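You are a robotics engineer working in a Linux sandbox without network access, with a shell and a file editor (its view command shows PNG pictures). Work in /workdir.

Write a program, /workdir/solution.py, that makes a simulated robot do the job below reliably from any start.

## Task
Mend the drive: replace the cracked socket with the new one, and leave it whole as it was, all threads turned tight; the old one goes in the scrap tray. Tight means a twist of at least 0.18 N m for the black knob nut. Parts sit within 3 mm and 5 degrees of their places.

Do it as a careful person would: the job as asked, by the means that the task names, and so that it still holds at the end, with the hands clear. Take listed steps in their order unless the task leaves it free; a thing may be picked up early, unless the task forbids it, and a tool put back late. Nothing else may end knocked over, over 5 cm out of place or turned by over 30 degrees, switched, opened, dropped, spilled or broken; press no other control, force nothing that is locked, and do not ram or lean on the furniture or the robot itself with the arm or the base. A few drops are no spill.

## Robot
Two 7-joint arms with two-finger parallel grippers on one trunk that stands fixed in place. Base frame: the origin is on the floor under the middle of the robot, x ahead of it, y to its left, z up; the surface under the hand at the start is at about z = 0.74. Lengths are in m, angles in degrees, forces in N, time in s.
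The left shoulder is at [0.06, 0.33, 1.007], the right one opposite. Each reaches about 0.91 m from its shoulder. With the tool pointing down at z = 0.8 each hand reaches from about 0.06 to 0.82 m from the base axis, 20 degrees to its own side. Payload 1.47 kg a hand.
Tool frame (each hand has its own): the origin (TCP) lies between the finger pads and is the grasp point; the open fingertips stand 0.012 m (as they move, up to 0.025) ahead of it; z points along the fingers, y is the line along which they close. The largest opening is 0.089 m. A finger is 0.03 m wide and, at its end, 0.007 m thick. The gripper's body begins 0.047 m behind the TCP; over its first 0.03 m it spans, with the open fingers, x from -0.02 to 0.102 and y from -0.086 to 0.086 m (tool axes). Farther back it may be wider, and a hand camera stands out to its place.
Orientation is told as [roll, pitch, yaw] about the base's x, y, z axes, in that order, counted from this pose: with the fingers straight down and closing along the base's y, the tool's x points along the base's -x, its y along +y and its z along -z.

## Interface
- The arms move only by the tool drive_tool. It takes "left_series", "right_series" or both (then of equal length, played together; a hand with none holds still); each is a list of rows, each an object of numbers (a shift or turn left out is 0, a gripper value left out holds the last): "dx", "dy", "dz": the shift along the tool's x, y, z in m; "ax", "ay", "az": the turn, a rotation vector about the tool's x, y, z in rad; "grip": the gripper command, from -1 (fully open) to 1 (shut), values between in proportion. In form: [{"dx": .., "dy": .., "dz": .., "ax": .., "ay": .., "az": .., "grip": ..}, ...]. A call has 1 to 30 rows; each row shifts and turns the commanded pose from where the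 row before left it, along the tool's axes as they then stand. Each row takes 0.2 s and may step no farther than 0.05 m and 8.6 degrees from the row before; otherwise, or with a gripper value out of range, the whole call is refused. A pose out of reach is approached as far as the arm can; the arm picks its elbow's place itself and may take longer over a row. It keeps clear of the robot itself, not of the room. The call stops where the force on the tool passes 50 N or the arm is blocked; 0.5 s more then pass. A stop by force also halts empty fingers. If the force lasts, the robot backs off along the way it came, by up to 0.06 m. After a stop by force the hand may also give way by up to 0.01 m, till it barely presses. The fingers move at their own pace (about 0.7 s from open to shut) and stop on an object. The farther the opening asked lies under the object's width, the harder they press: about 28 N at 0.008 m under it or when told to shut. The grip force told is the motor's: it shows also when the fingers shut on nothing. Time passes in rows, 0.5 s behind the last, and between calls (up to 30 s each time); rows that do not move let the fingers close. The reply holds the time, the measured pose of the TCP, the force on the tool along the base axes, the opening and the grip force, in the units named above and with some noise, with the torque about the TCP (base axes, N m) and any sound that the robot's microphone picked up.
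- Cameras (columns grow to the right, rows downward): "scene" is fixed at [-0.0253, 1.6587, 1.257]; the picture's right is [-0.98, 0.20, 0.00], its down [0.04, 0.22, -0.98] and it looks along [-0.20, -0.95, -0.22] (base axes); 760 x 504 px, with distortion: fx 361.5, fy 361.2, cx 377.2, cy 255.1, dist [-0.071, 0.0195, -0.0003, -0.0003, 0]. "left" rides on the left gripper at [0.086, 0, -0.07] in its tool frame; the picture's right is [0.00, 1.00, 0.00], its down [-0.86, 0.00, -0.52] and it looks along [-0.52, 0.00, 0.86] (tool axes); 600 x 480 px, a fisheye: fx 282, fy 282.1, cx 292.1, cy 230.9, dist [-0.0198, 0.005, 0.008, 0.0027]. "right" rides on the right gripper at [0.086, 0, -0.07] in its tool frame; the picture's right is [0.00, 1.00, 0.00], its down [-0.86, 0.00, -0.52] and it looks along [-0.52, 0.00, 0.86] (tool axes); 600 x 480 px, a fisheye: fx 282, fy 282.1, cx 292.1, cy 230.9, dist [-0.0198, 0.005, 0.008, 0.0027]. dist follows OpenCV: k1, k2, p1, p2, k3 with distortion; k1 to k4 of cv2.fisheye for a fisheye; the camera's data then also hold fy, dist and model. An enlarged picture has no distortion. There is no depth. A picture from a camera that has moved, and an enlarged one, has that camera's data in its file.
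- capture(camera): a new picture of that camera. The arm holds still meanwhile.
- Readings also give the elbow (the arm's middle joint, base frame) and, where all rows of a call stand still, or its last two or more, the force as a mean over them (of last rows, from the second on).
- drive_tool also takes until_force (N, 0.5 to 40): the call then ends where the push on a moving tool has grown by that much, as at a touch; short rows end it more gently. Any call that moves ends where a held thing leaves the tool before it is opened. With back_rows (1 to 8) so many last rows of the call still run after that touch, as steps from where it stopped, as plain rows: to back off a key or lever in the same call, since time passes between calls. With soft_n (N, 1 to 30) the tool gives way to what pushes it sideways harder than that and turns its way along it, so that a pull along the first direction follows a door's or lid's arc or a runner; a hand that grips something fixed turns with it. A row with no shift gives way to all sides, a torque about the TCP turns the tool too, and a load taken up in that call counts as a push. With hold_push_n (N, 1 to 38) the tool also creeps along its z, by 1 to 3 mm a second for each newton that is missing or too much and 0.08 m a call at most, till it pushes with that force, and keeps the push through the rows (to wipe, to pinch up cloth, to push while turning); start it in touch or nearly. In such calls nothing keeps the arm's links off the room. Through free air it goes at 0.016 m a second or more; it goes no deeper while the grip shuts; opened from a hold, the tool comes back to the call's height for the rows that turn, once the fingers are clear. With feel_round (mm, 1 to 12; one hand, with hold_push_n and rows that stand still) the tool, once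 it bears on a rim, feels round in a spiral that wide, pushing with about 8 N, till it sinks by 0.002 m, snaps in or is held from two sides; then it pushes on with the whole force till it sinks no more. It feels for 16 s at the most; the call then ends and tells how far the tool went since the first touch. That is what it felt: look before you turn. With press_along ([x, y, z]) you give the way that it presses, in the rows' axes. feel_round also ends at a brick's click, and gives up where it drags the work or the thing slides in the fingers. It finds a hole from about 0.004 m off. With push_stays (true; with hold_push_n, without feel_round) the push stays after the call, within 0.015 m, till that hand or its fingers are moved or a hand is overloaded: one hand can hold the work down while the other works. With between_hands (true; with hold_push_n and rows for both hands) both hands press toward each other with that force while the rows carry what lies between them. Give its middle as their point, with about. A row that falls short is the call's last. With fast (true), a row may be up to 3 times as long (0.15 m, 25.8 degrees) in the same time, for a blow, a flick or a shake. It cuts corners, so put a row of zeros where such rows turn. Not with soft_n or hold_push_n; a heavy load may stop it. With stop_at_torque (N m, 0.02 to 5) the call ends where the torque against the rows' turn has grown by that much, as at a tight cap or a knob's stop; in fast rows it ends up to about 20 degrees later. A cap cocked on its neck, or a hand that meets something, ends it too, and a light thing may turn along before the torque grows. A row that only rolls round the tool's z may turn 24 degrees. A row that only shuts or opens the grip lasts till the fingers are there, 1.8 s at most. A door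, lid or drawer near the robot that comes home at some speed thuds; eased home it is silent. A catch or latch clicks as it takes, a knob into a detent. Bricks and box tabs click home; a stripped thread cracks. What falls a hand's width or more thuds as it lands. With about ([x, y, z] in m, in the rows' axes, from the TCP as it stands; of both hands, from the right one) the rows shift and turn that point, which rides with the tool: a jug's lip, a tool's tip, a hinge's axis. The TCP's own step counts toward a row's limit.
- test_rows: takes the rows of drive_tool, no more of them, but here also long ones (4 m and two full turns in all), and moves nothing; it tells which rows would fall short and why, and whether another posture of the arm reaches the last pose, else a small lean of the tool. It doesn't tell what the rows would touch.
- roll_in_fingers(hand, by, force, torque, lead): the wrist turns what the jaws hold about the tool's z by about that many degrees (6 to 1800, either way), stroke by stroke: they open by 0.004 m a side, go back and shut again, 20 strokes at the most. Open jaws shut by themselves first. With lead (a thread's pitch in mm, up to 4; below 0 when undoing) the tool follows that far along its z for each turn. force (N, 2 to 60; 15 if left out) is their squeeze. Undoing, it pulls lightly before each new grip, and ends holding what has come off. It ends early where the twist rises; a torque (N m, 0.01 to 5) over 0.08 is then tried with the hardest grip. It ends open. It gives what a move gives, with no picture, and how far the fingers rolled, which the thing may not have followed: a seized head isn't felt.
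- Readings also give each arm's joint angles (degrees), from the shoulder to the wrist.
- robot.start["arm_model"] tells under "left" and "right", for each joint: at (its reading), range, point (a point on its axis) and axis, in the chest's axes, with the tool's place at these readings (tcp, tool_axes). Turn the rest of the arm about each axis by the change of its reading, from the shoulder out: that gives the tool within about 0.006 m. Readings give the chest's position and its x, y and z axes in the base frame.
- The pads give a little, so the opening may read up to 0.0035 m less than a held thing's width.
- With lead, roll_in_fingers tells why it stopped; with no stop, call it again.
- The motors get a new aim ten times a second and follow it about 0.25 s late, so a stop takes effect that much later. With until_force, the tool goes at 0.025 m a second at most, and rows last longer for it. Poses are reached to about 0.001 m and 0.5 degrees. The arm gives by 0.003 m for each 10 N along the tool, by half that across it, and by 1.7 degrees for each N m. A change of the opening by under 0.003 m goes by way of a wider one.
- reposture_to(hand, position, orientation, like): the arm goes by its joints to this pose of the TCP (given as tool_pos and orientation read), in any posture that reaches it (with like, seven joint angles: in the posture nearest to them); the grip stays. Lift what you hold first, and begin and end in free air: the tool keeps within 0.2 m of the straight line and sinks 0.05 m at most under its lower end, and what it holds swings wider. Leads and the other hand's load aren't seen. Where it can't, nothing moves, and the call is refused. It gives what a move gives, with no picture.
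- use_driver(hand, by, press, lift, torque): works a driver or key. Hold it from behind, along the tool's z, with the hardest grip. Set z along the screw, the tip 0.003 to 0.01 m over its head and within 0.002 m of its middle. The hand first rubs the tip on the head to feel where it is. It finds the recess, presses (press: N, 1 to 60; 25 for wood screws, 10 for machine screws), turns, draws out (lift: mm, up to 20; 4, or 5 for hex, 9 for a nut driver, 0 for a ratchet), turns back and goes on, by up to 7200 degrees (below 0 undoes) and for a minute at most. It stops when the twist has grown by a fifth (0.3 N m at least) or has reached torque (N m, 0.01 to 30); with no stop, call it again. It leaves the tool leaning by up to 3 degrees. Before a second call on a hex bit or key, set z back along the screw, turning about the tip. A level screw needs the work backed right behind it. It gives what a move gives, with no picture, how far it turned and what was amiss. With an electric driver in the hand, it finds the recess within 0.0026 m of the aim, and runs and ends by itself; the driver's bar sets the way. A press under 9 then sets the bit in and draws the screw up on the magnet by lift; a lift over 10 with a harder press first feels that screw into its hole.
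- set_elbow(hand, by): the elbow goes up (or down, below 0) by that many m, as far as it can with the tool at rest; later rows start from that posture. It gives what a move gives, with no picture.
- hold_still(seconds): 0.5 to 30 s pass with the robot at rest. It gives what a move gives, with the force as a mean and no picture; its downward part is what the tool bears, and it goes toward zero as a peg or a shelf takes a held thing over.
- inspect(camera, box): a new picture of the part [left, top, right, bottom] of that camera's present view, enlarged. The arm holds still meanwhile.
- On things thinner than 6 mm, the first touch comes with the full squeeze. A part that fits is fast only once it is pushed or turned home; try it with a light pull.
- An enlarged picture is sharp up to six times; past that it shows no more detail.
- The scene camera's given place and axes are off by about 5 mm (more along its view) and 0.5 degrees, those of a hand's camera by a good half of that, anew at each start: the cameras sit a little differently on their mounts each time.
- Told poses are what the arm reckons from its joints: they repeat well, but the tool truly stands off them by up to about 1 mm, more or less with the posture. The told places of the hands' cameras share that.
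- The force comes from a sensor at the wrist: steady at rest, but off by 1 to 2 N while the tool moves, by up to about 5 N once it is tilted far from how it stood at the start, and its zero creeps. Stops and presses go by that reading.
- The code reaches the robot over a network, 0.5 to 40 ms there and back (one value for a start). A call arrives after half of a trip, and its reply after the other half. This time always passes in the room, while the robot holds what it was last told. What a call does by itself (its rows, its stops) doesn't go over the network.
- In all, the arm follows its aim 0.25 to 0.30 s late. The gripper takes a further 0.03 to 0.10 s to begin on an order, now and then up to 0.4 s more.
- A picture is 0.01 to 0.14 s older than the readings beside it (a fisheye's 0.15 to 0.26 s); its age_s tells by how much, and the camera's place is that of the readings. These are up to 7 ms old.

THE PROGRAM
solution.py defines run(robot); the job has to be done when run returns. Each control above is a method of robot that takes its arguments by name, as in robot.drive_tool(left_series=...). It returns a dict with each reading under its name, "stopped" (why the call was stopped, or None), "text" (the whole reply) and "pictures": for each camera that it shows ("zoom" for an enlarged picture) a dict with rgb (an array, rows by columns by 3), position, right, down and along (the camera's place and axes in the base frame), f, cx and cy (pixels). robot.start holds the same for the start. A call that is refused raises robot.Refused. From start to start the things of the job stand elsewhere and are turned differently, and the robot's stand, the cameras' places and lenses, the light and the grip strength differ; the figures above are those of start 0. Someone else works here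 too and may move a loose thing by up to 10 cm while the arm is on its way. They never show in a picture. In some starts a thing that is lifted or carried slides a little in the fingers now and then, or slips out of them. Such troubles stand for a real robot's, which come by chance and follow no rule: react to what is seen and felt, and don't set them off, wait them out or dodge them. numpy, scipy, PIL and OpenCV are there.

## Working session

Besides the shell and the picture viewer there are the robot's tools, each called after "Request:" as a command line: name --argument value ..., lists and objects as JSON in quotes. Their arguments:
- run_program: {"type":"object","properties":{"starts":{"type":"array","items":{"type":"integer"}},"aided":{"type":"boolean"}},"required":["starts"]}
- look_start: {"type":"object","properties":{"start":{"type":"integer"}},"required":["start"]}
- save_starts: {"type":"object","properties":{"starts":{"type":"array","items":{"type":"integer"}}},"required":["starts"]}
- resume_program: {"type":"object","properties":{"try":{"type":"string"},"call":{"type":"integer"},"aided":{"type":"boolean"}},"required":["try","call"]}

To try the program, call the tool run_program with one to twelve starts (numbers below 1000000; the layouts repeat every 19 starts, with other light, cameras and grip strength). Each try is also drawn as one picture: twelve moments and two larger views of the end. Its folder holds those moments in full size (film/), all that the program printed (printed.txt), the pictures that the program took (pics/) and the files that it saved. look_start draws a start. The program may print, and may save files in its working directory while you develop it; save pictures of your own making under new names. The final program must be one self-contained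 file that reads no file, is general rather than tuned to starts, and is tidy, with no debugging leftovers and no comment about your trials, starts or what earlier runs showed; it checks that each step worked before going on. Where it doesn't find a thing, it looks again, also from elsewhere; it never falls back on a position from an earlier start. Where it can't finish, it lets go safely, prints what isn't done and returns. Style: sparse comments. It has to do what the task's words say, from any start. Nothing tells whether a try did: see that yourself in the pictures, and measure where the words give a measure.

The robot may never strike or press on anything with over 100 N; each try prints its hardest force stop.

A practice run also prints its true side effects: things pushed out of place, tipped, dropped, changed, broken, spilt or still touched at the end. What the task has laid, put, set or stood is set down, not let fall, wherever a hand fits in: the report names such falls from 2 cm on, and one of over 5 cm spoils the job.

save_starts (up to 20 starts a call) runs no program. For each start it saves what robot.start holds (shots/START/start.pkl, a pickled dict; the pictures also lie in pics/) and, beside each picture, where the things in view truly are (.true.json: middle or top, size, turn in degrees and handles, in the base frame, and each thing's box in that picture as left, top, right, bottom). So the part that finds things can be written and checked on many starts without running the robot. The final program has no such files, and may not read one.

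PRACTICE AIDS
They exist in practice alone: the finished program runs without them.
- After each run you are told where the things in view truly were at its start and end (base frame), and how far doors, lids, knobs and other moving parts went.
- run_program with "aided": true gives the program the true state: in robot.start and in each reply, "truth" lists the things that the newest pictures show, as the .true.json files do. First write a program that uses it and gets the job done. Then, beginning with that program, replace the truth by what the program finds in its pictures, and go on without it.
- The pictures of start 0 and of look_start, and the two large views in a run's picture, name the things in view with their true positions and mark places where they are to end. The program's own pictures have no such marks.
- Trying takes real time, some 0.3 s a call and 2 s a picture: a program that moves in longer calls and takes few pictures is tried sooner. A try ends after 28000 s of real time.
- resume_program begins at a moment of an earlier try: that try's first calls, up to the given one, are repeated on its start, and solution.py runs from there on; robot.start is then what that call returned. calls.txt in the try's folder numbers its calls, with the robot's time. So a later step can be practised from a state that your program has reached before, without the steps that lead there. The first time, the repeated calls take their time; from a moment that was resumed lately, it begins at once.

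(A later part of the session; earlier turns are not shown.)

View /tmp/m.png

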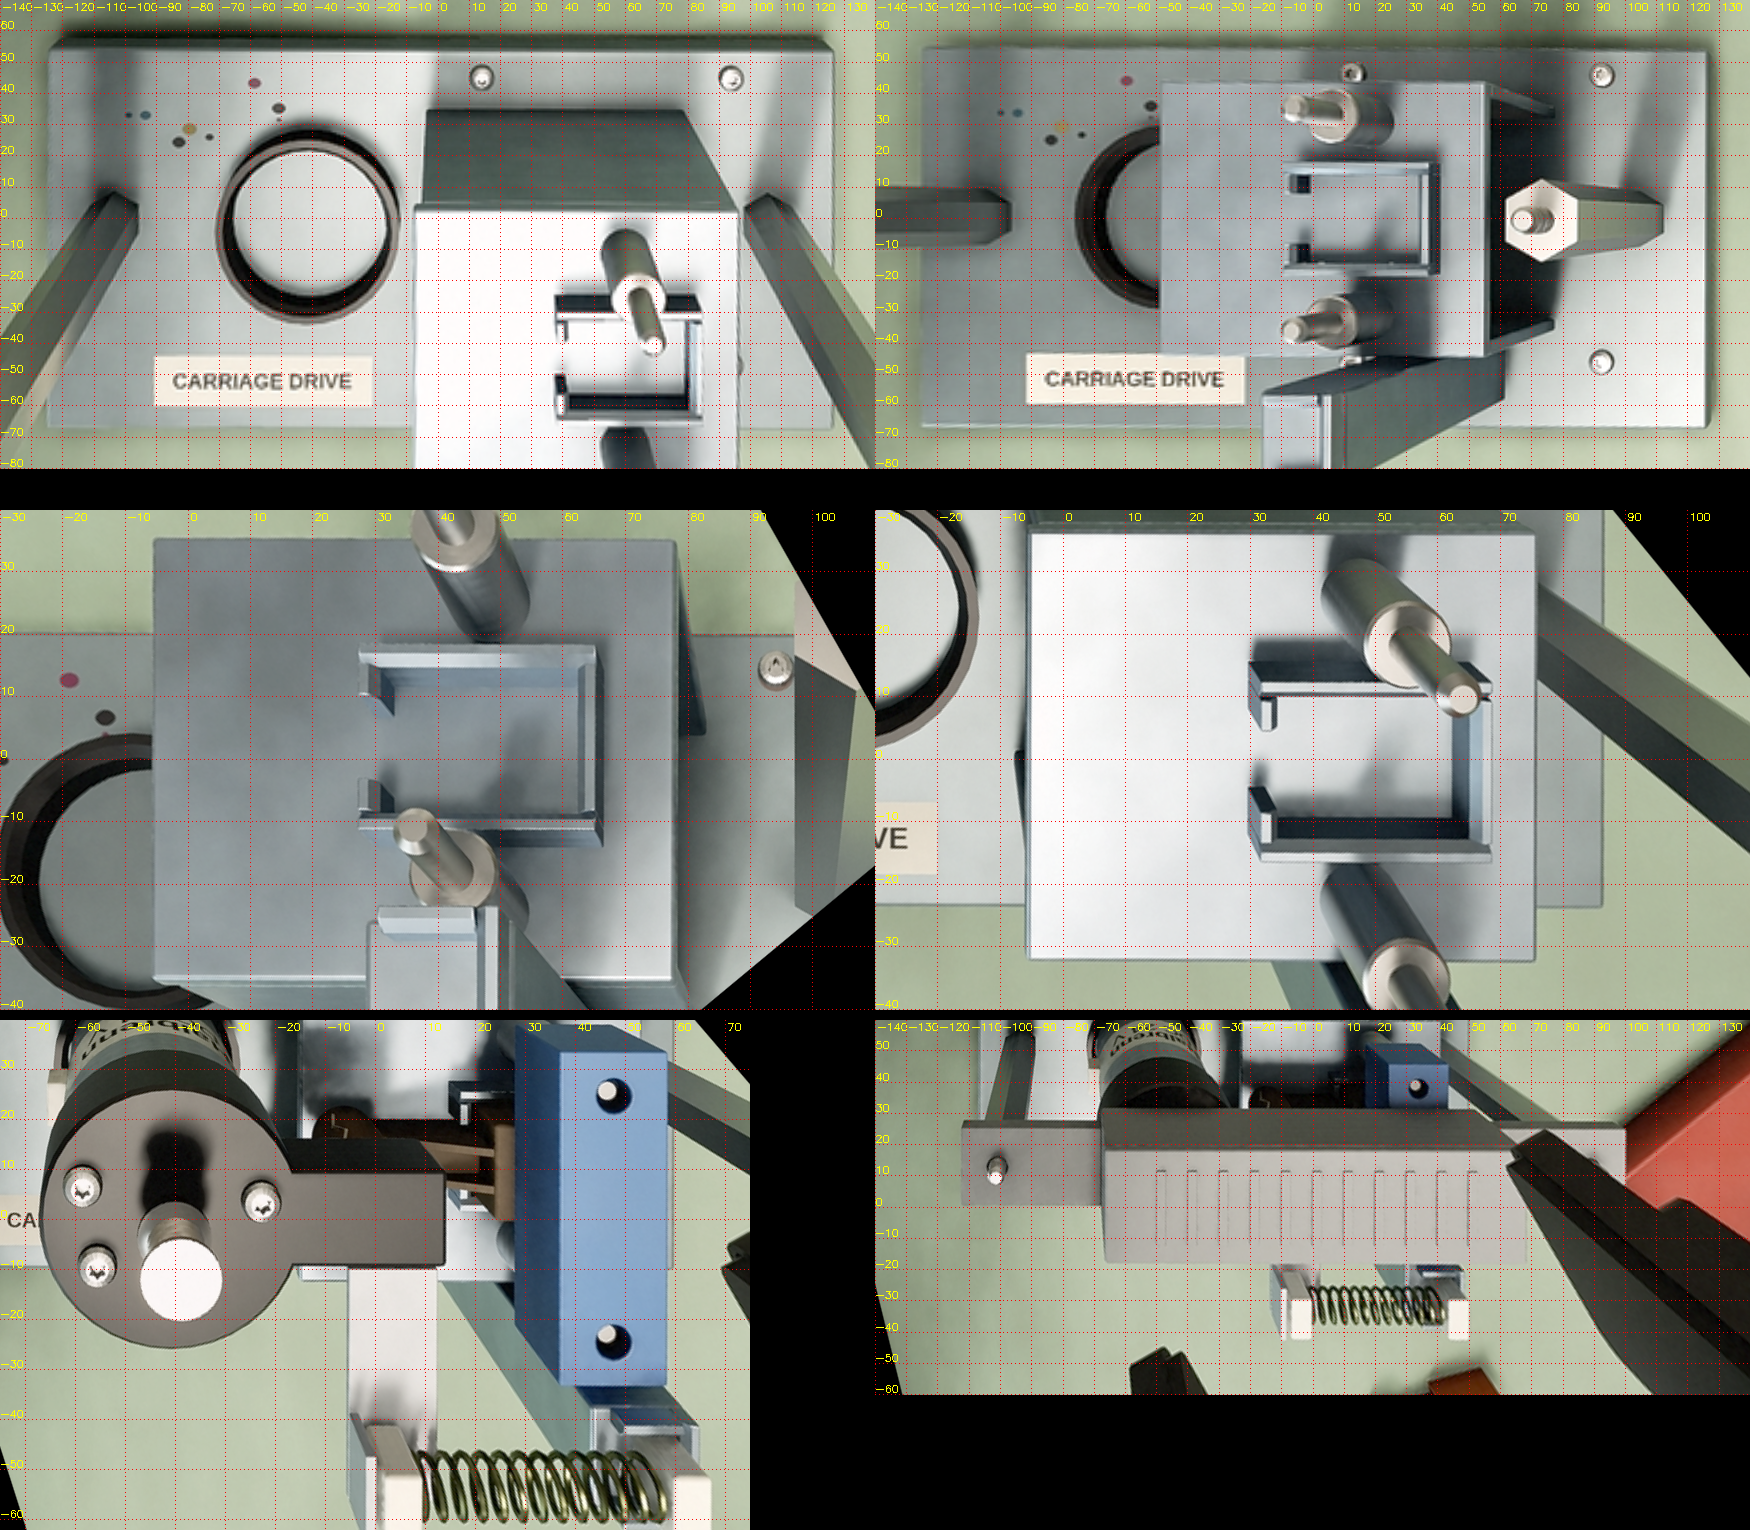

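```bash
cd /workdir; ls -la . src dev runs; cat src/a_head.py src/b_solid.py
```

```text
.:
total 44
drwxr-xr-x  8 agent agent 4096 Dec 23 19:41 .
drwxr-xr-x 22 root  root  4096 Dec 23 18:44 ..
drwxr-xr-x  2 agent agent 4096 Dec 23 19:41 dev
drwxr-xr-x  2 agent agent 4096 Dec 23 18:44 pics
drwxr-xr-x 12 agent agent 4096 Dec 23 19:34 runs
drwxr-xr-x 21 agent agent 4096 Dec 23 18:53 shots
-rw-r--r--  1 agent agent 8255 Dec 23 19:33 solution.py
drwxr-xr-x  2 agent agent 4096 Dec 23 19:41 src
drwxr-xr-x  3 agent agent 4096 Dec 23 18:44 start0

dev:
total 80
drwxr-xr-x 2 agent agent 4096 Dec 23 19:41 .
drwxr-xr-x 8 agent agent 4096 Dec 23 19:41 ..
-rw-r--r-- 1 agent agent  700 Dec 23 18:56 e1.py
-rw-r--r-- 1 agent agent 1496 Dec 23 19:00 e2.py
-rw-r--r-- 1 agent agent  809 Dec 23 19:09 e3.py
-rw-r--r-- 1 agent agent  630 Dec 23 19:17 e4.py
-rw-r--r-- 1 agent agent  785 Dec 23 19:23 e5.py
-rw-r--r-- 1 agent agent 1205 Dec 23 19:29 e6.py
-rw-r--r-- 1 agent agent 1114 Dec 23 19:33 e7.py
-rw-r--r-- 1 agent agent  660 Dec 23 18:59 kin.py
-rw-r--r-- 1 agent agent  176 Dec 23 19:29 lg.sh
-rw-r--r-- 1 agent agent 7141 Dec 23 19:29 lib0.py
-rw-r--r-- 1 agent agent  471 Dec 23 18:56 mont.py
-rw-r--r-- 1 agent agent  513 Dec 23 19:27 pk.py
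-rw-r--r-- 1 agent agent  978 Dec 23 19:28 t1.py
-rw-r--r-- 1 agent agent 1244 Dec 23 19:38 t2.py
-rw-r--r-- 1 agent agent  500 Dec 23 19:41 t3.py
-rw-r--r-- 1 agent agent  908 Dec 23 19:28 tri.py
-rw-r--r-- 1 agent agent 2504 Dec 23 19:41 vis.py

runs:
total 48
drwxr-xr-x 12 agent agent 4096 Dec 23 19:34 .
drwxr-xr-x  8 agent agent 4096 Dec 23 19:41 ..
drwxr-xr-x  4 agent agent 4096 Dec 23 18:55 002_start0
drwxr-xr-x  4 agent agent 4096 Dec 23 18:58 003_start0
drwxr-xr-x  4 agent agent 4096 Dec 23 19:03 004_start0
drwxr-xr-x  4 agent agent 4096 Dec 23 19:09 005_start0
drwxr-xr-x  4 agent agent 4096 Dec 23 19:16 006_start0
drwxr-xr-x  4 agent agent 4096 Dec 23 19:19 007_start0
drwxr-xr-x  4 agent agent 4096 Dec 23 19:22 008_start0
drwxr-xr-x  4 agent agent 4096 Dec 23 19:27 009_start0
drwxr-xr-x  4 agent agent 4096 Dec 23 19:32 010_start0
drwxr-xr-x  4 agent agent 4096 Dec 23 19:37 011_start0

src:
total 32
drwxr-xr-x 2 agent agent 4096 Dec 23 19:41 .
drwxr-xr-x 8 agent agent 4096 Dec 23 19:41 ..
-rw-r--r-- 1 agent agent 1909 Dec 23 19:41 a_head.py
-rw-r--r-- 1 agent agent 5077 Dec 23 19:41 b_solid.py
-rw-r--r-- 1 agent agent 9116 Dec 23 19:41 d_view.py
"""Mend the carriage drive: strip it, swap the cracked socket, and build it up again.

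Poses are 4x4 matrices in metres. Shapes are given in millimetres, each part in its own frame.
"""
import cv2
import numpy as np
from scipy.spatial.transform import Rotation

MM = 0.001
UP = np.array([0.0, 0.0, 1.0])
DOWN = np.diag([-1.0, 1.0, -1.0])


class Trouble(Exception):
    """A step that could not be done."""


def turn(axis, degrees):
    axis = np.eye(3)["xyz".index(axis)] if isinstance(axis, str) else np.asarray(axis, float)
    return Rotation.from_rotvec(axis * np.radians(degrees)).as_matrix()


def pose(position=(0, 0, 0), rotation=np.eye(3)):
    T = np.eye(4)
    T[:3, :3], T[:3, 3] = rotation, position
    return T


def flat(x, y, z, yaw=0.0):
    return pose((x, y, z), turn("z", yaw))


def inv(T):
    return pose(-T[:3, :3].T @ T[:3, 3], T[:3, :3].T)


def apply(T, points):
    return np.asarray(points) @ T[:3, :3].T + T[:3, 3]


def shifted(T, shift):
    return pose(T[:3, 3] + shift, T[:3, :3])


def raised(T, height):
    return shifted(T, UP * height)


def nudged(T, twist):
    """T shifted and turned about its own origin, along the axes of its parent frame."""
    return pose(T[:3, 3] + twist[:3], Rotation.from_rotvec(twist[3:]).as_matrix() @ T[:3, :3])


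def twist_between(A, B):
    return np.r_[B[:3, 3] - A[:3, 3], Rotation.from_matrix(B[:3, :3] @ A[:3, :3].T).as_rotvec()]


def apart(A, B):
    """Distance in metres and angle in degrees between two poses."""
    twist = twist_between(A, B)
    return np.linalg.norm(twist[:3]), np.degrees(np.linalg.norm(twist[3:]))


def yaw_of(T):
    return np.degrees(np.arctan2(T[1, 0] - T[0, 1], T[0, 0] + T[1, 1]))


def tilt_of(T):
    return np.degrees(np.arccos(np.clip(T[2, 2], -1, 1)))


def spread(shift_mm, turn_degrees):
    return np.r_[np.broadcast_to(shift_mm, 3) * MM, np.radians(np.broadcast_to(turn_degrees, 3))]


# ---------------------------------------------------------------- shapes

class Solid:
    """A convex piece spanned by two rings of corners."""

    def __init__(self, low, high, smooth=False, drawn=True):
        low, high = np.asarray(low, float) * MM, np.asarray(high, float) * MM
        self.low, self.high, self.smooth, self.drawn = low, high, smooth, drawn
        self.corners = np.vstack([low, high])
        self.centre = self.corners.mean(0)
        self.radius = np.linalg.norm(self.corners - self.centre, axis=1).max()
        sides = np.cross(np.roll(high, -1, 0) - low, high - np.roll(low, -1, 0))
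        caps = [np.cross(ring - ring.mean(0), np.roll(ring, -1, 0) - ring.mean(0)).sum(0) for ring in (low, high)]
        normals = np.vstack([sides, caps])
        anchors = np.vstack([low, low[:1], high[:1]])
        normals /= np.linalg.norm(normals, axis=1)[:, None]
        self.normals = normals * np.sign(((anchors - self.centre) * normals).sum(1))[:, None]
        self.offsets = (anchors * self.normals).sum(1)

    def edges(self):
        """Each edge as (start, end, normal on one side, normal on the other, whether it is a crease)."""
        n = len(self.low)
        for i in range(n):
            j = (i + 1) % n
            yield self.low[i], self.low[j], self.normals[i], self.normals[n], True
            yield self.high[i], self.high[j], self.normals[i], self.normals[n + 1], True
            yield self.low[j], self.high[j], self.normals[i], self.normals[j], not self.smooth

    def distance(self, points):
        return (points @ self.normals.T - self.offsets).max(-1)

    def hides(self, points, eye):
        """Which of the points lie behind this solid as seen from the eye."""
        rays = eye - points
        off = np.linalg.norm(np.cross(self.centre - points, rays), axis=1) / np.linalg.norm(rays, axis=1)
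        near = np.flatnonzero(off < self.radius)
        room = self.offsets - 0.15 * MM - points[near] @ self.normals.T
        rate = rays[near] @ self.normals.T
        reach = room / np.where(np.abs(rate) < 1e-12, 1e-12, rate)
        enter = np.where(rate <= -1e-12, reach, 0).max(1, initial=0)
        leave = np.where(rate > -1e-12, reach, 1).min(1, initial=1)
        hidden = np.zeros(len(points), bool)
        hidden[near] = enter < leave
        return hidden


def level(outline, z):
    return np.c_[outline, np.full(len(outline), float(z))]


def rectangle(x0, x1, y0, y1):
    return np.array([(x0, y0), (x1, y0), (x1, y1), (x0, y1)], float)


def circle(x, y, radius, sides=32, phase=0.0):
    angles = np.radians(phase) + np.arange(sides) * 2 * np.pi / sides
    return np.c_[x + radius * np.cos(angles), y + radius * np.sin(angles)]


def prism(outline, z0, z1, **kind):
    return Solid(level(outline, z0), level(outline, z1), **kind)


def box(x0, x1, y0, y1, z0, z1, **kind):
    return prism(rectangle(x0, x1, y0, y1), z0, z1, **kind)


def rod(x, y, radius, z0, z1, top_radius=None):
    sides = 32 if radius > 6 else 16
    top = circle(x, y, top_radius or radius, sides)
    return Solid(level(circle(x, y, radius, sides), z0), level(top, z1), smooth=True)


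class Shape:
    """Solids, plus outlines marked on their faces, with sample points along everything that shows as an edge."""

    def __init__(self, solids, marks=(), spacing=2.0):
        self.solids = solids
        edges = [edge for solid in solids if solid.drawn for edge in solid.edges()]
        for ring, facing in marks:
            normal = UP * facing
            edges += [(a * MM, b * MM, normal, normal, True) for a, b in zip(ring, np.roll(ring, -1, 0))]
        self.corners = np.vstack([solid.corners for solid in solids])
        if not edges:
            return
        starts, ends, first, second, crease = map(np.array, zip(*edges))
        lengths = np.linalg.norm(ends - starts, axis=1)
        counts = np.maximum(1, np.round(lengths / (spacing * MM))).astype(int)
        which = np.repeat(np.arange(len(edges)), counts)
        along = np.concatenate([(np.arange(count) + 0.5) / count for count in counts])
        points = starts[which] + (ends - starts)[which] * along[:, None]
        first, second = first[which], second[which]
        marked = (first == second).all(1)
        keep = marked | ((self.distance(points + 0.3 * MM * (first - 0.3 * second)) > 0)
                         & (self.distance(points + 0.3 * MM * (second - 0.3 * first)) > 0))
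        self.points, self.first, self.second = points[keep], first[keep], second[keep]
        self.tangents = ((ends - starts) / lengths[:, None])[which][keep]
        self.crease = crease[which][keep]

    def distance(self, points):
        return np.min([solid.distance(points) for solid in self.solids], axis=0)

    def facing(self, eye):
        """Indices of the samples that show as edges from the eye, if nothing is in the way."""
        first = ((eye - self.points) * self.first).sum(1) > 0
        second = ((eye - self.points) * self.second).sum(1) > 0
        return np.flatnonzero(np.where(self.crease, first | second, first != second))
```

```bash
cd /workdir; cat src/d_view.py; cat dev/vis.py
```

```text
# ---------------------------------------------------------------- pictures

def tip_reach(width):
    """How far the fingertips stand ahead of the TCP at an opening."""
    return np.sqrt(0.055 ** 2 - ((width - 0.017) / 2) ** 2) - 0.0298


def gripper_shape(width):
    half, tip = width / MM / 2, tip_reach(width) / MM
    solids = [box(-20, 102, -62, 62, -130, -47, drawn=False), box(-40, 40, -45, 45, -260, -77, drawn=False)]
    for side in (1, -1):
        def ring(inner, outer, z, x=15.5):
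            return level(rectangle(-x, x, side * inner, side * outer), z)
        solids += [Solid(ring(half, half + 7.5, tip), ring(half, half + 7.5, tip - 16), drawn=False),
                   Solid(ring(half, half + 12, tip - 15), ring(half, half + 12, tip - 33), drawn=False),
                   Solid(ring(half, half + 22, tip - 30, 19), ring(half, half + 26, tip - 45, 19), drawn=False),
                   Solid(ring(half, half + 26, tip - 45, 19), ring(12, 52 + half * 0.75, -62, 20), drawn=False)]
    return Shape(solids)


class View:
    """One picture from a hand camera, with the tool's pose and opening at that moment."""

    def __init__(self, picture, tool, width, mount):
        self.picture, self.tool, self.mount = picture, tool, mount
        self.gripper = gripper_shape(width)
        axes = np.array([picture["right"], picture["down"], picture["along"]]).T
        self.told = inv(tool) @ pose(picture["position"], Rotation.from_matrix(axes).as_matrix())
        self.rgb = np.asarray(picture["rgb"], np.float32)
        self.tone = cv2.GaussianBlur(np.sqrt(self.rgb + 6) * 16, (0, 0), 0.8)

    @property
    def camera(self):
        return self.tool @ nudged(self.told, self.mount)

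    def pixels(self, seen):
        """Pixels of points given in the camera's own axes."""
        p = self.picture
        if p.get("model") == "fisheye":
            off = np.hypot(seen[..., 0], seen[..., 1]) + 1e-12
            angle = np.arctan2(off, seen[..., 2])
            bent = angle * np.polyval([*p["dist"][::-1], 1], np.minimum(angle, 1.4) ** 2)
            plane = seen[..., :2] * (bent / off)[..., None]
        else:
            plane = seen[..., :2] / np.maximum(seen[..., 2:], 1e-4)
        return plane * [p["f"], p.get("fy", p["f"])] + [p["cx"], p["cy"]]

    def project(self, points):
        return self.pixels(apply(inv(self.camera), points))

    def covers(self, pixels, margin=3):
        height, width = self.rgb.shape[:2]
        inside = ((pixels >= margin) & (pixels < np.array([width, height]) - margin - 1)).all(-1)
        if self.picture.get("model") == "fisheye":
            inside &= np.linalg.norm(pixels - [self.picture["cx"], self.picture["cy"]], axis=-1) < 1.04 * self.picture["f"]
        return inside

    def hidden(self, points, bodies=()):
        eye = self.camera[:3, 3]
        hidden = np.zeros(len(points), bool)
        for shape, T in [(self.gripper, self.tool)] + [(body.shape, body.world(self)) for body in bodies]:
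            local, local_eye = apply(inv(T), points), apply(inv(T), eye)
            for solid in shape.solids:
                hidden |= solid.hides(local, local_eye)
        return hidden

    def outline(self, body, bodies):
        """The body's visible edge samples, in its own frame: points and tangents."""
        T, shape = body.world(self), body.shape
        index = shape.facing(apply(inv(T), self.camera[:3, 3]))
        index = index[self.covers(self.project(apply(T, shape.points[index])))]
        index = index[~self.hidden(apply(T, shape.points[index]), bodies)]
        return shape.points[index], shape.tangents[index]

    def normals(self, T, points, tangents):
        pixels = self.project(apply(T, points))
        along = self.project(apply(T, points + tangents * 1e-4)) - pixels
        along /= np.linalg.norm(along, axis=-1, keepdims=True) + 1e-12
        return pixels, np.stack([-along[..., 1], along[..., 0]], -1)

    def edges_near(self, pixels, normals, reach):
        """For each pixel, the offsets along its normal of the strongest edges there (inf where there is none)."""
        steps = np.arange(-reach - 2, reach + 2.01, 0.5)
        line = pixels[:, None] + normals[:, None] * steps[:, None]
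        along = np.c_[normals[:, 1], -normals[:, 0]][:, None]
        strips = [sample(self.tone, line + along * shift) for shift in (-2, 0, 2)]
        slope = sum(strip[:, 2:] - strip[:, :-2] for strip in strips) / 3
        strength = np.linalg.norm(slope, axis=2)
        sideways = np.linalg.norm(strips[2] - strips[0], axis=2)[:, 1:-1] / 4
        before, here, after = strength[:, :-2], strength[:, 1:-1], strength[:, 2:]
        peak = (here > before) & (here >= after) & (here > 3.0) & (sideways[:, 1:-1] < 0.4 * here)
        peak &= here > 0.3 * cv2.dilate(here, np.ones((1, 13)))
        offsets = steps[2:-2] + 0.25 * (before - after) / np.minimum(before - 2 * here + after, -1e-6)
        best = np.argsort(np.where(peak, -here, 0), axis=1)[:, :4]
        return np.where(np.take_along_axis(peak, best, 1), np.take_along_axis(offsets, best, 1), np.inf)


def sample(image, pixels):
    pixels = np.asarray(pixels, np.float32)
    count = pixels.size // 2
    padded = np.zeros((count // 1024 * 1024 + 1024, 2), np.float32)
    padded[:count] = pixels.reshape(-1, 2)
    values = cv2.remap(image, padded.reshape(-1, 1024, 2), None, cv2.INTER_LINEAR, borderMode=cv2.BORDER_REPLICATE)
    return values.reshape(-1, *image.shape[2:])[:count].reshape(*pixels.shape[:-1], *image.shape[2:])


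class Body:
    """A shape at a pose, in the base frame or, if held, in the tool frame. With a spread, a fit may move it."""

    def __init__(self, shape, T, doubt=None, held=False):
        self.shape, self.T, self.doubt, self.held = shape, T, doubt, held
        self.prior, self.match, self.samples = T, 0.0, 0

    def world(self, view):
        return view.tool @ self.T if self.held else self.T


def fit(views, bodies, reaches=(4.0, 2.0, 1.0), calibrate=False):
    """Move the free bodies, and if asked the camera's mount, until their edges lie on those in the pictures.

    Each reach is the search distance of one round, in millimetres. Afterwards a body's match tells
    what share of its visible edges was found.
    """
    free = [body for body in bodies if body.doubt is not None]
    mount = views[0].mount
    doubts = np.concatenate([body.doubt for body in free] + [spread(3, 0.4) * (1 if calibrate else 1e-4)])
    first_mount = mount.copy()
    for reach in reaches:
        groups = []
        for view in views:
            for k, body in enumerate(free):
                points, tangents = view.outline(body, bodies)
                if len(points) < 5:
                    continue
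                T = body.world(view)
                pixels, normals = view.normals(T, points, tangents)
                scale = view.picture["f"] * MM / np.linalg.norm(apply(T, points) - view.camera[:3, 3], axis=1).mean()
                span = max(2.0, reach * scale)
                found = view.edges_near(pixels, normals, np.ceil(span)) + (pixels * normals).sum(1)[:, None]
                groups.append((view, k, points, normals, found, span, scale))
        for width in (1.0, 0.7, 0.5, 0.4, 0.35, 0.35):
            errors = np.concatenate([twist_between(body.prior, body.T) for body in free] + [mount - first_mount])
            H, g = np.diag(doubts ** -2.0), -errors / doubts ** 2
            tally = np.zeros((len(free), 2))
            for view, k, points, normals, found, span, scale in groups:
                body, camera = free[k], view.camera
                T = body.world(view)
                world = apply(T, points)
                seen = apply(inv(camera), world)
                pixels = view.pixels(seen)
                gaps = found - (pixels * normals).sum(1)[:, None]
                gap = gaps[np.arange(len(gaps)), np.abs(gaps).argmin(1)]
                tally[k] += (np.abs(gap) < max(1.0, 0.4 * scale)).sum(), len(gap)
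                gap = np.clip(gap, -1e3, 1e3)
                weight = np.maximum(0, 1 - (gap / max(1.5, 1.6 * width * span)) ** 2) ** 2 / max(1.0, 0.6 * scale) ** 2
                slope = np.stack([((view.pixels(seen + step) - pixels) * normals).sum(1) / 1e-6
                                  for step in np.eye(3) * 1e-6], 1) @ camera[:3, :3].T
                J = np.zeros((len(gap), len(doubts)))
                axes = view.tool[:3, :3]
                J[:, 6 * k:6 * k + 6] = np.hstack([part @ axes if body.held else part
                                                   for part in (slope, np.cross(world - T[:3, 3], slope))])
                J[:, -6:] = -np.hstack([slope @ axes, np.cross(world - camera[:3, 3], slope) @ axes])
                H += J.T @ (J * weight[:, None])
                g += J.T @ (gap * weight)
            step = np.linalg.solve(H, g)
            for k, body in enumerate(free):
                body.T = nudged(body.T, step[6 * k:6 * k + 6])
                body.match, body.samples = tally[k, 0] / max(tally[k, 1], 1), int(tally[k, 1])
            if calibrate:
                mount += step[-6:]


import pickle,glob,os,sys,time
for f in ['a_head','b_solid','c_parts','d_view','e_find']:
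    if os.path.exists(f'/workdir/src/{f}.py'): exec(compile(open(f'/workdir/src/{f}.py').read(),f,'exec'))
np.set_printoptions(precision=2,suppress=True,linewidth=200)
def tool_of(d,side): return pose(d[side+'_tool_pos'],Rotation.from_euler('xyz',d[side+'_orientation'],degrees=True).as_matrix()@DOWN)
def load(f,mount,side=None):
    d=pickle.load(open(f,'rb'));side=side or d['side']
    p=d['pictures'].get(side) or d['pictures']['zoom']
    v=View(p,tool_of(d,side),d[side+'_grip_width'],mount);v.d=d;v.name=f[-22:];return v
def overlay(v,bodies,z=1,grip=False):
    im=(255*(v.rgb/255)**0.7).astype('u1');im=cv2.resize(im,None,fx=z,fy=z,interpolation=cv2.INTER_CUBIC)
    cols=[(255,0,0),(255,255,0),(0,255,255),(255,0,255),(0,255,0),(255,128,0),(128,128,255),(255,255,255)]
    for i,b in enumerate(bodies):
        if not hasattr(b.shape,'points'): continue
        P,_=v.outline(b,bodies)
        for u in (v.project(apply(b.world(v),P))+.5)*z-.5: cv2.circle(im,(int(u[0]*16),int(u[1]*16)),14,cols[i%8],-1,cv2.LINE_AA,4)
    if grip:
        for s in v.gripper.solids:
            for a,b,*_ in s.edges():
                u=v.project(apply(v.tool,np.linspace(a,b,12)))*z
                if np.abs(u).max()<3000: cv2.polylines(im,[u.astype('i4')],False,(0,255,0))
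    im=np.ascontiguousarray(im[::-1,::-1]);cv2.putText(im,getattr(v,'name',''),(3,14),0,.45,(255,255,0))
    return im
def show(ims,cols=3,f='/tmp/m.png'):
    h=max(i.shape[0] for i in ims);w=max(i.shape[1] for i in ims);W=np.zeros((h*((len(ims)+cols-1)//cols),w*cols,3),'u1')
    for k,i in enumerate(ims): W[h*(k//cols):h*(k//cols)+i.shape[0],w*(k%cols):w*(k%cols)+i.shape[1]]=i
    cv2.imwrite(f,W[...,::-1])
def pstr(T): return '%s yaw %.2f tilt %.2f'%(T[:3,3]*1000,yaw_of(T),tilt_of(T))
def ortho(v,T,z,xr,yr,res=0.2):
    xs=np.arange(*xr,res);ys=np.arange(*yr,res)[::-1]
    X=np.stack([*np.meshgrid(xs,ys),np.full((len(ys),len(xs)),z)],-1)*MM
    u=v.project(apply(T,X)).astype('f4')
    im=cv2.remap((255*(v.rgb/255)**0.7).astype('u1'),u,None,cv2.INTER_LINEAR)
    for x in range(int(np.ceil(xr[0]/10))*10,int(xr[1]),10):
        i=int(round((x-xr[0])/res));im[::4,i]=(255,0,0);cv2.putText(im,str(x),(i+2,10),0,.35,(255,255,0))
    for y in range(int(np.ceil(yr[0]/10))*10,int(yr[1]),10):
        i=int(round((ys[0]-y)/res))
        if 0<=i<len(ys): im[i,::4]=(255,0,0);cv2.putText(im,str(y),(0,i-2),0,.35,(255,255,0))
    return im
```

```bash
cd /workdir; cat dev/lib0.py; cat dev/kin.py; cat dev/pk.py dev/mont.py dev/lg.sh
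```

```text
import numpy as np, cv2, pickle
from scipy.spatial.transform import Rotation as Rot
np.set_printoptions(precision=4,suppress=True,linewidth=200)
R0=np.diag([-1.,1.,-1.])
LOG=open('log.txt','w')
def log(*a): print(*a,file=LOG,flush=True)
def Rz(d): return Rot.from_euler('z',d,degrees=True).as_matrix()
def rpy(o): return Rot.from_euler('xyz',o,degrees=True).as_matrix()@R0
def torpy(R): return Rot.from_matrix(R@R0.T).as_euler('xyz',degrees=True)
def down(yaw,pitch=0,roll=0): return rpy([roll,pitch,yaw])
def tip(w): return 0.0252-0.055+np.sqrt(0.055**2-((w-0.017)/2)**2)
class Arm:
    def __init__(s,robot,side):
        s.r=robot;s.side=side;s.last=robot.start;s.sync()
    def sync(s): s.cp,s.cR=s.p,s.R
    def upd(s,r): s.last={**s.last,**r};return r
    @property
    def p(s): return np.array(s.last[s.side+'_tool_pos'])
    @property
    def R(s): return rpy(s.last[s.side+'_orientation'])
    def g(s,k): return s.last[s.side+'_'+k]
    def st(s,tag=''):
        log(tag,'t',s.last['t'],'p',s.p,s.g('orientation'),'F',s.g('wrist_force'),'M',s.g('moment'),'w',s.g('grip_width'),s.g('grip_force'),'q',np.round(s.g('joint angles')).astype(int))
    def extra(s):
        for l in s.last['text'].split('\n'):
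            if not l.startswith(('left_','right_','chest','t:','left joints','right joints')): log('    |',l)
    def rows(s,p,R,step=0.04,astep=8,n=None):
        p0,Ra=s.cp,s.cR
        rv=Rot.from_matrix(Ra.T@R).as_rotvec()
        n=n or max(1,int(np.ceil(max(np.linalg.norm(p-p0)/step,np.degrees(np.linalg.norm(rv))/astep))))
        out=[]
        for i in range(n):
            Ri=Ra@Rot.from_rotvec(rv*i/n).as_matrix()
            d=Ri.T@(p-p0)/n
            out.append(dict(dx=d[0],dy=d[1],dz=d[2],ax=rv[0]/n,ay=rv[1]/n,az=rv[2]/n))
        return [{k:float(v) for k,v in r.items()} for r in out]
    def drive(s,rows,**kw):
        for i in range(0,len(rows),30):
            s.upd(s.r.drive_tool(**{s.side+'_series':rows[i:i+30]},**kw))
            s.extra()
            for r in rows[i:i+30]:
                s.cp=s.cp+s.cR@np.array([r.get(k,0) for k in('dx','dy','dz')]);s.cR=s.cR@Rot.from_rotvec([r.get(k,0) for k in('ax','ay','az')]).as_matrix()
            if 'out of reach' in s.last['text']: s.last['stopped']='reach'
            if s.last['stopped'] or 'soft_n' in kw or 'hold_push_n' in kw: s.sync()
            if s.last['stopped']: break
        return s.last
    def go(s,p,R=None,step=0.04,astep=8,n=None,**kw):
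        R=s.cR if R is None else R
        p=np.array(p,float)
        s.drive(s.rows(p,R,step,astep,n)+([] if kw else [{}]),**kw)
        s.st('go err '+str(np.round((s.p-p)*1000,1)))
        return s.last
    def by(s,d,**kw): return s.go(s.cp+np.array(d),**kw)
    def grip(s,w):
        g=float(np.clip(1-2*w/0.089,-1,1))
        s.drive([dict(grip=g)])
        s.st('grip %.3f'%w)
    def roll(s,**kw):
        s.upd(s.r.roll_in_fingers(hand=s.side,**kw));s.extra();s.sync();s.st('roll '+str(kw))
    def snap(s,name,box=None):
        r=s.r.capture(camera=s.side) if box is None else s.r.inspect(camera=s.side,box=[int(b) for b in box])
        s.upd(r)
        pickle.dump({**s.last,'side':s.side},open(name+'.pkl','wb'))
        return r['pictures'][s.side if box is None else 'zoom']
    def zoom(s,name,X,half=50):
        c=s.p+s.R@CAMP;v=s.R.T@(np.array(X)-c)
        x,y,z=v[1],v@[-0.8551,0,-0.5185],v@CAMA
        r=np.hypot(x,y);th=np.arctan2(r,z)
        u,w=292+282*th*x/r,231+282*th*y/r
        u=np.clip(u,half,600-half);w=np.clip(w,half,480-half)
        return s.snap(name,[u-half,w-half,u+half,w+half])
CAMP=np.array([0.086,0,-0.07]);CAMA=np.array([-0.5185,0,0.8551])
def look_pose(target,dist,yaw,pitch=0):
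    R=down(yaw,pitch)
    c=np.array(target)-R@CAMA*dist
    return c-R@CAMP,R
def truth(r,name):
    return [t for t in r['truth'] if t['name']==name and 'centre' in t]
def logtruth(r,*names):
    for t in r['truth']:
        if 'centre' in t and (not names or any(n in t['name'] for n in names)): log('   T',t['name'],t['centre'],t['size'],t['yaw'],t['tilt'])
DO=np.array([0.5700,0.1167,0.74]);DY=-99.5
def D(x,y,z): return DO+Rz(DY)@np.array([x,y,z])/1000
def yaw_of(R):
    M=R@R0.T
    return np.degrees(np.arctan2(M[1,0]-M[0,1],M[0,0]+M[1,1]))
def cyaw(A):
    sy=0.33 if A.side=='left' else -0.33
    az=np.degrees(np.arctan2(A.cp[1]-sy,A.cp[0]-0.06));q7=A.g('joint angles')[6]
    g=q7+180+az if A.side=='left' else az-180-q7
    y=yaw_of(A.cR)
    return y+360*np.round((g-y)/360)
def goy(A,p,yaw,tilt=None,step=0.045,astep=8.3,**kw):
    p=np.array(p,float);y0=cyaw(A)
    t0=Rot.from_matrix(A.cR@down(y0).T).as_rotvec();t1=np.zeros(3) if tilt is None else np.array(tilt)
    n=max(1,int(np.ceil(max(np.linalg.norm(p-A.cp)/step,np.hypot(yaw-y0,np.degrees(np.linalg.norm(t1-t0)))/astep))))
    rows=[];pp,RR=A.cp,A.cR
    for i in range(1,n+1):
        u=i/n;pi=A.cp+(p-A.cp)*u;Ri=Rot.from_rotvec(t0+(t1-t0)*u).as_matrix()@down(y0+(yaw-y0)*u)
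        d=RR.T@(pi-pp);a=Rot.from_matrix(RR.T@Ri).as_rotvec()
        rows.append(dict(zip(('dx','dy','dz','ax','ay','az'),map(float,[*d,*a]))));pp,RR=pi,Ri
    A.drive(rows+[{}],**kw);A.st('goy err '+str(np.round((A.p-p)*1000,1)))
def look(A,name,X,dist,yaw,pitch=0,half=50):
    p,R=look_pose(X,dist,yaw,pitch)
    goy(A,p,yaw,Rot.from_matrix(R@down(yaw).T).as_rotvec())
    A.drive([{}]);A.zoom(name,X,half)
def G(w): return float(np.clip(1-2*w/0.089,-1,1))
def undo(A,wopen=0.037):
    for i in range(20):
        rows=[] if i==0 else [dict(dz=0.0015),dict(grip=G(wopen))]+[dict(az=np.pi/8)]*8+[{}]
        rows+=[dict(grip=G(0.02))]+[dict(az=-np.pi/8)]*8+[dict(dz=-0.002),{},{}]
        A.drive(rows);A.st('undo %d'%i);log(A.g('mean force'))
        if i==0: f0=None
        if A.g('mean force')[2]>-1.8: return
def undo(A,wopen=0.037):
    f0=A.g('wrist_force')[2];z0=A.cp.copy()
    for i in range(20):
        rows=[] if i==0 else [dict(dz=0.0025),dict(grip=G(wopen))]+[dict(az=np.pi/8)]*8+[{}]
        rows+=[dict(grip=G(0.02))]+[dict(az=-np.pi/8)]*8+[dict(dz=-0.003),{},{}]
        A.drive(rows);log('undo',i,A.last['t'],A.p,A.g('mean force'),A.g('moment'),A.g('grip_width'))
        if A.g('mean force')[2]-f0>-1.5:
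            p=A.cp.copy()
            A.by([0,0,0.012],step=0.002,until_force=4)
            if not A.last['stopped']: return
            A.go(p)
    raise Exception('undo')
DO=np.array([0.5692,0.1167,0.74]);DY=-99.6
def fix(A,p,yaw):
    A.sync();goy(A,p,yaw)
def views(A,name,X,specs,half=50):
    for i,(yaw,pitch,d) in enumerate(specs): look(A,f'{name}_{i}',X,d,yaw,pitch,half)
def putdown(A,xy,yaw,zt,w=0.06,zc=0.98):
    goy(A,[*xy,zc],yaw);fix(A,[*xy,zt+0.01],yaw)
    A.by([0,0,-0.02],step=0.002,until_force=3)
    A.grip(w);A.by([0,0,0.06],step=0.02);A.go([*xy,zc])
def pick(A,X,yaw,wopen,w,name,F=6,zc=0.96,wg=0.0):
    X=np.array(X)+[0,0,tip(w)]
    goy(A,[X[0],X[1],zc],yaw);A.grip(wopen);fix(A,X+[0,0,0.03],yaw);fix(A,X+[0,0,0.02],yaw)
    A.by([0,0,-0.02],step=0.004,until_force=5)
    A.snap(name+'_open',[192,190,392,390])
    A.grip(wg);A.snap(name+'_held',[192,190,392,390])
    A.by([0,0,0.03],step=0.005,until_force=F)
    A.snap(name+'_up',[192,190,392,390])
import numpy as np, pickle
from scipy.spatial.transform import Rotation as Rot
class Kin:
    def __init__(s,m,chest=(0,0,1.007)):
        s.at=np.radians(m['at']);s.P=np.array(m['point'])+chest;s.A=np.array(m['axis']);s.A/=np.linalg.norm(s.A,axis=1)[:,None]
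        s.tcp=np.array(m['tcp'])+chest;s.R=np.array(m['tool_axes']).T;s.lim=np.radians(m['range'])
    def fk(s,q):
        R=np.eye(3);t=np.zeros(3);P=[];A=[]
        for i in range(7):
            P.append(R@s.P[i]+t);A.append(R@s.A[i])
            Q=Rot.from_rotvec(s.A[i]*(q[i]-s.at[i])).as_matrix()
            t=t+R@(s.P[i]-Q@s.P[i]);R=R@Q
        return R@s.tcp+t,R@s.R,np.array(P),np.array(A)
import sys,pickle,numpy as np
from PIL import Image, ImageDraw
cols=int(sys.argv[1]);fs=sys.argv[2:]
ims=[Image.fromarray(list(pickle.load(open(f,'rb'))['pictures'].values())[0]['rgb']) for f in fs]
w=max(m.size[0] for m in ims);h=max(m.size[1] for m in ims)
W=Image.new('RGB',(w*cols,h*((len(ims)+cols-1)//cols)))
for i,m in enumerate(ims):
    m=m.point(lambda v:255*(v/255)**0.7).rotate(180); ImageDraw.Draw(m).text((3,3),fs[i][-28:],fill=(255,255,0)); W.paste(m,(w*(i%cols),h*(i//cols)))
W.save('/tmp/m.png')
import sys,glob
from PIL import Image, ImageDraw
# usage: mont.py cols rot files...
cols=int(sys.argv[1]);rot=int(sys.argv[2]);fs=sys.argv[3:]
ims=[Image.open(f).convert('RGB') for f in fs]
w=max(m.size[0] for m in ims);h=max(m.size[1] for m in ims)
W=Image.new('RGB',(w*cols,h*((len(ims)+cols-1)//cols)))
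for i,m in enumerate(ims):
    m=m.rotate(rot); ImageDraw.Draw(m).text((3,3),fs[i][-28:],fill=(255,255,0)); W.paste(m,(w*(i%cols),h*(i//cols)))
W.save('/tmp/m.png')
R=${1:-$(ls -d /workdir/runs/* | tail -1)}; date; cut -c1-175 $R/log.txt | grep -v "^goy\? err \[ *-\?[01]\.[0-9]* *-\?[01]\.[0-9]* *-\?[01]\.[0-9]* *\]"; tail -1 $R/calls.txt
```

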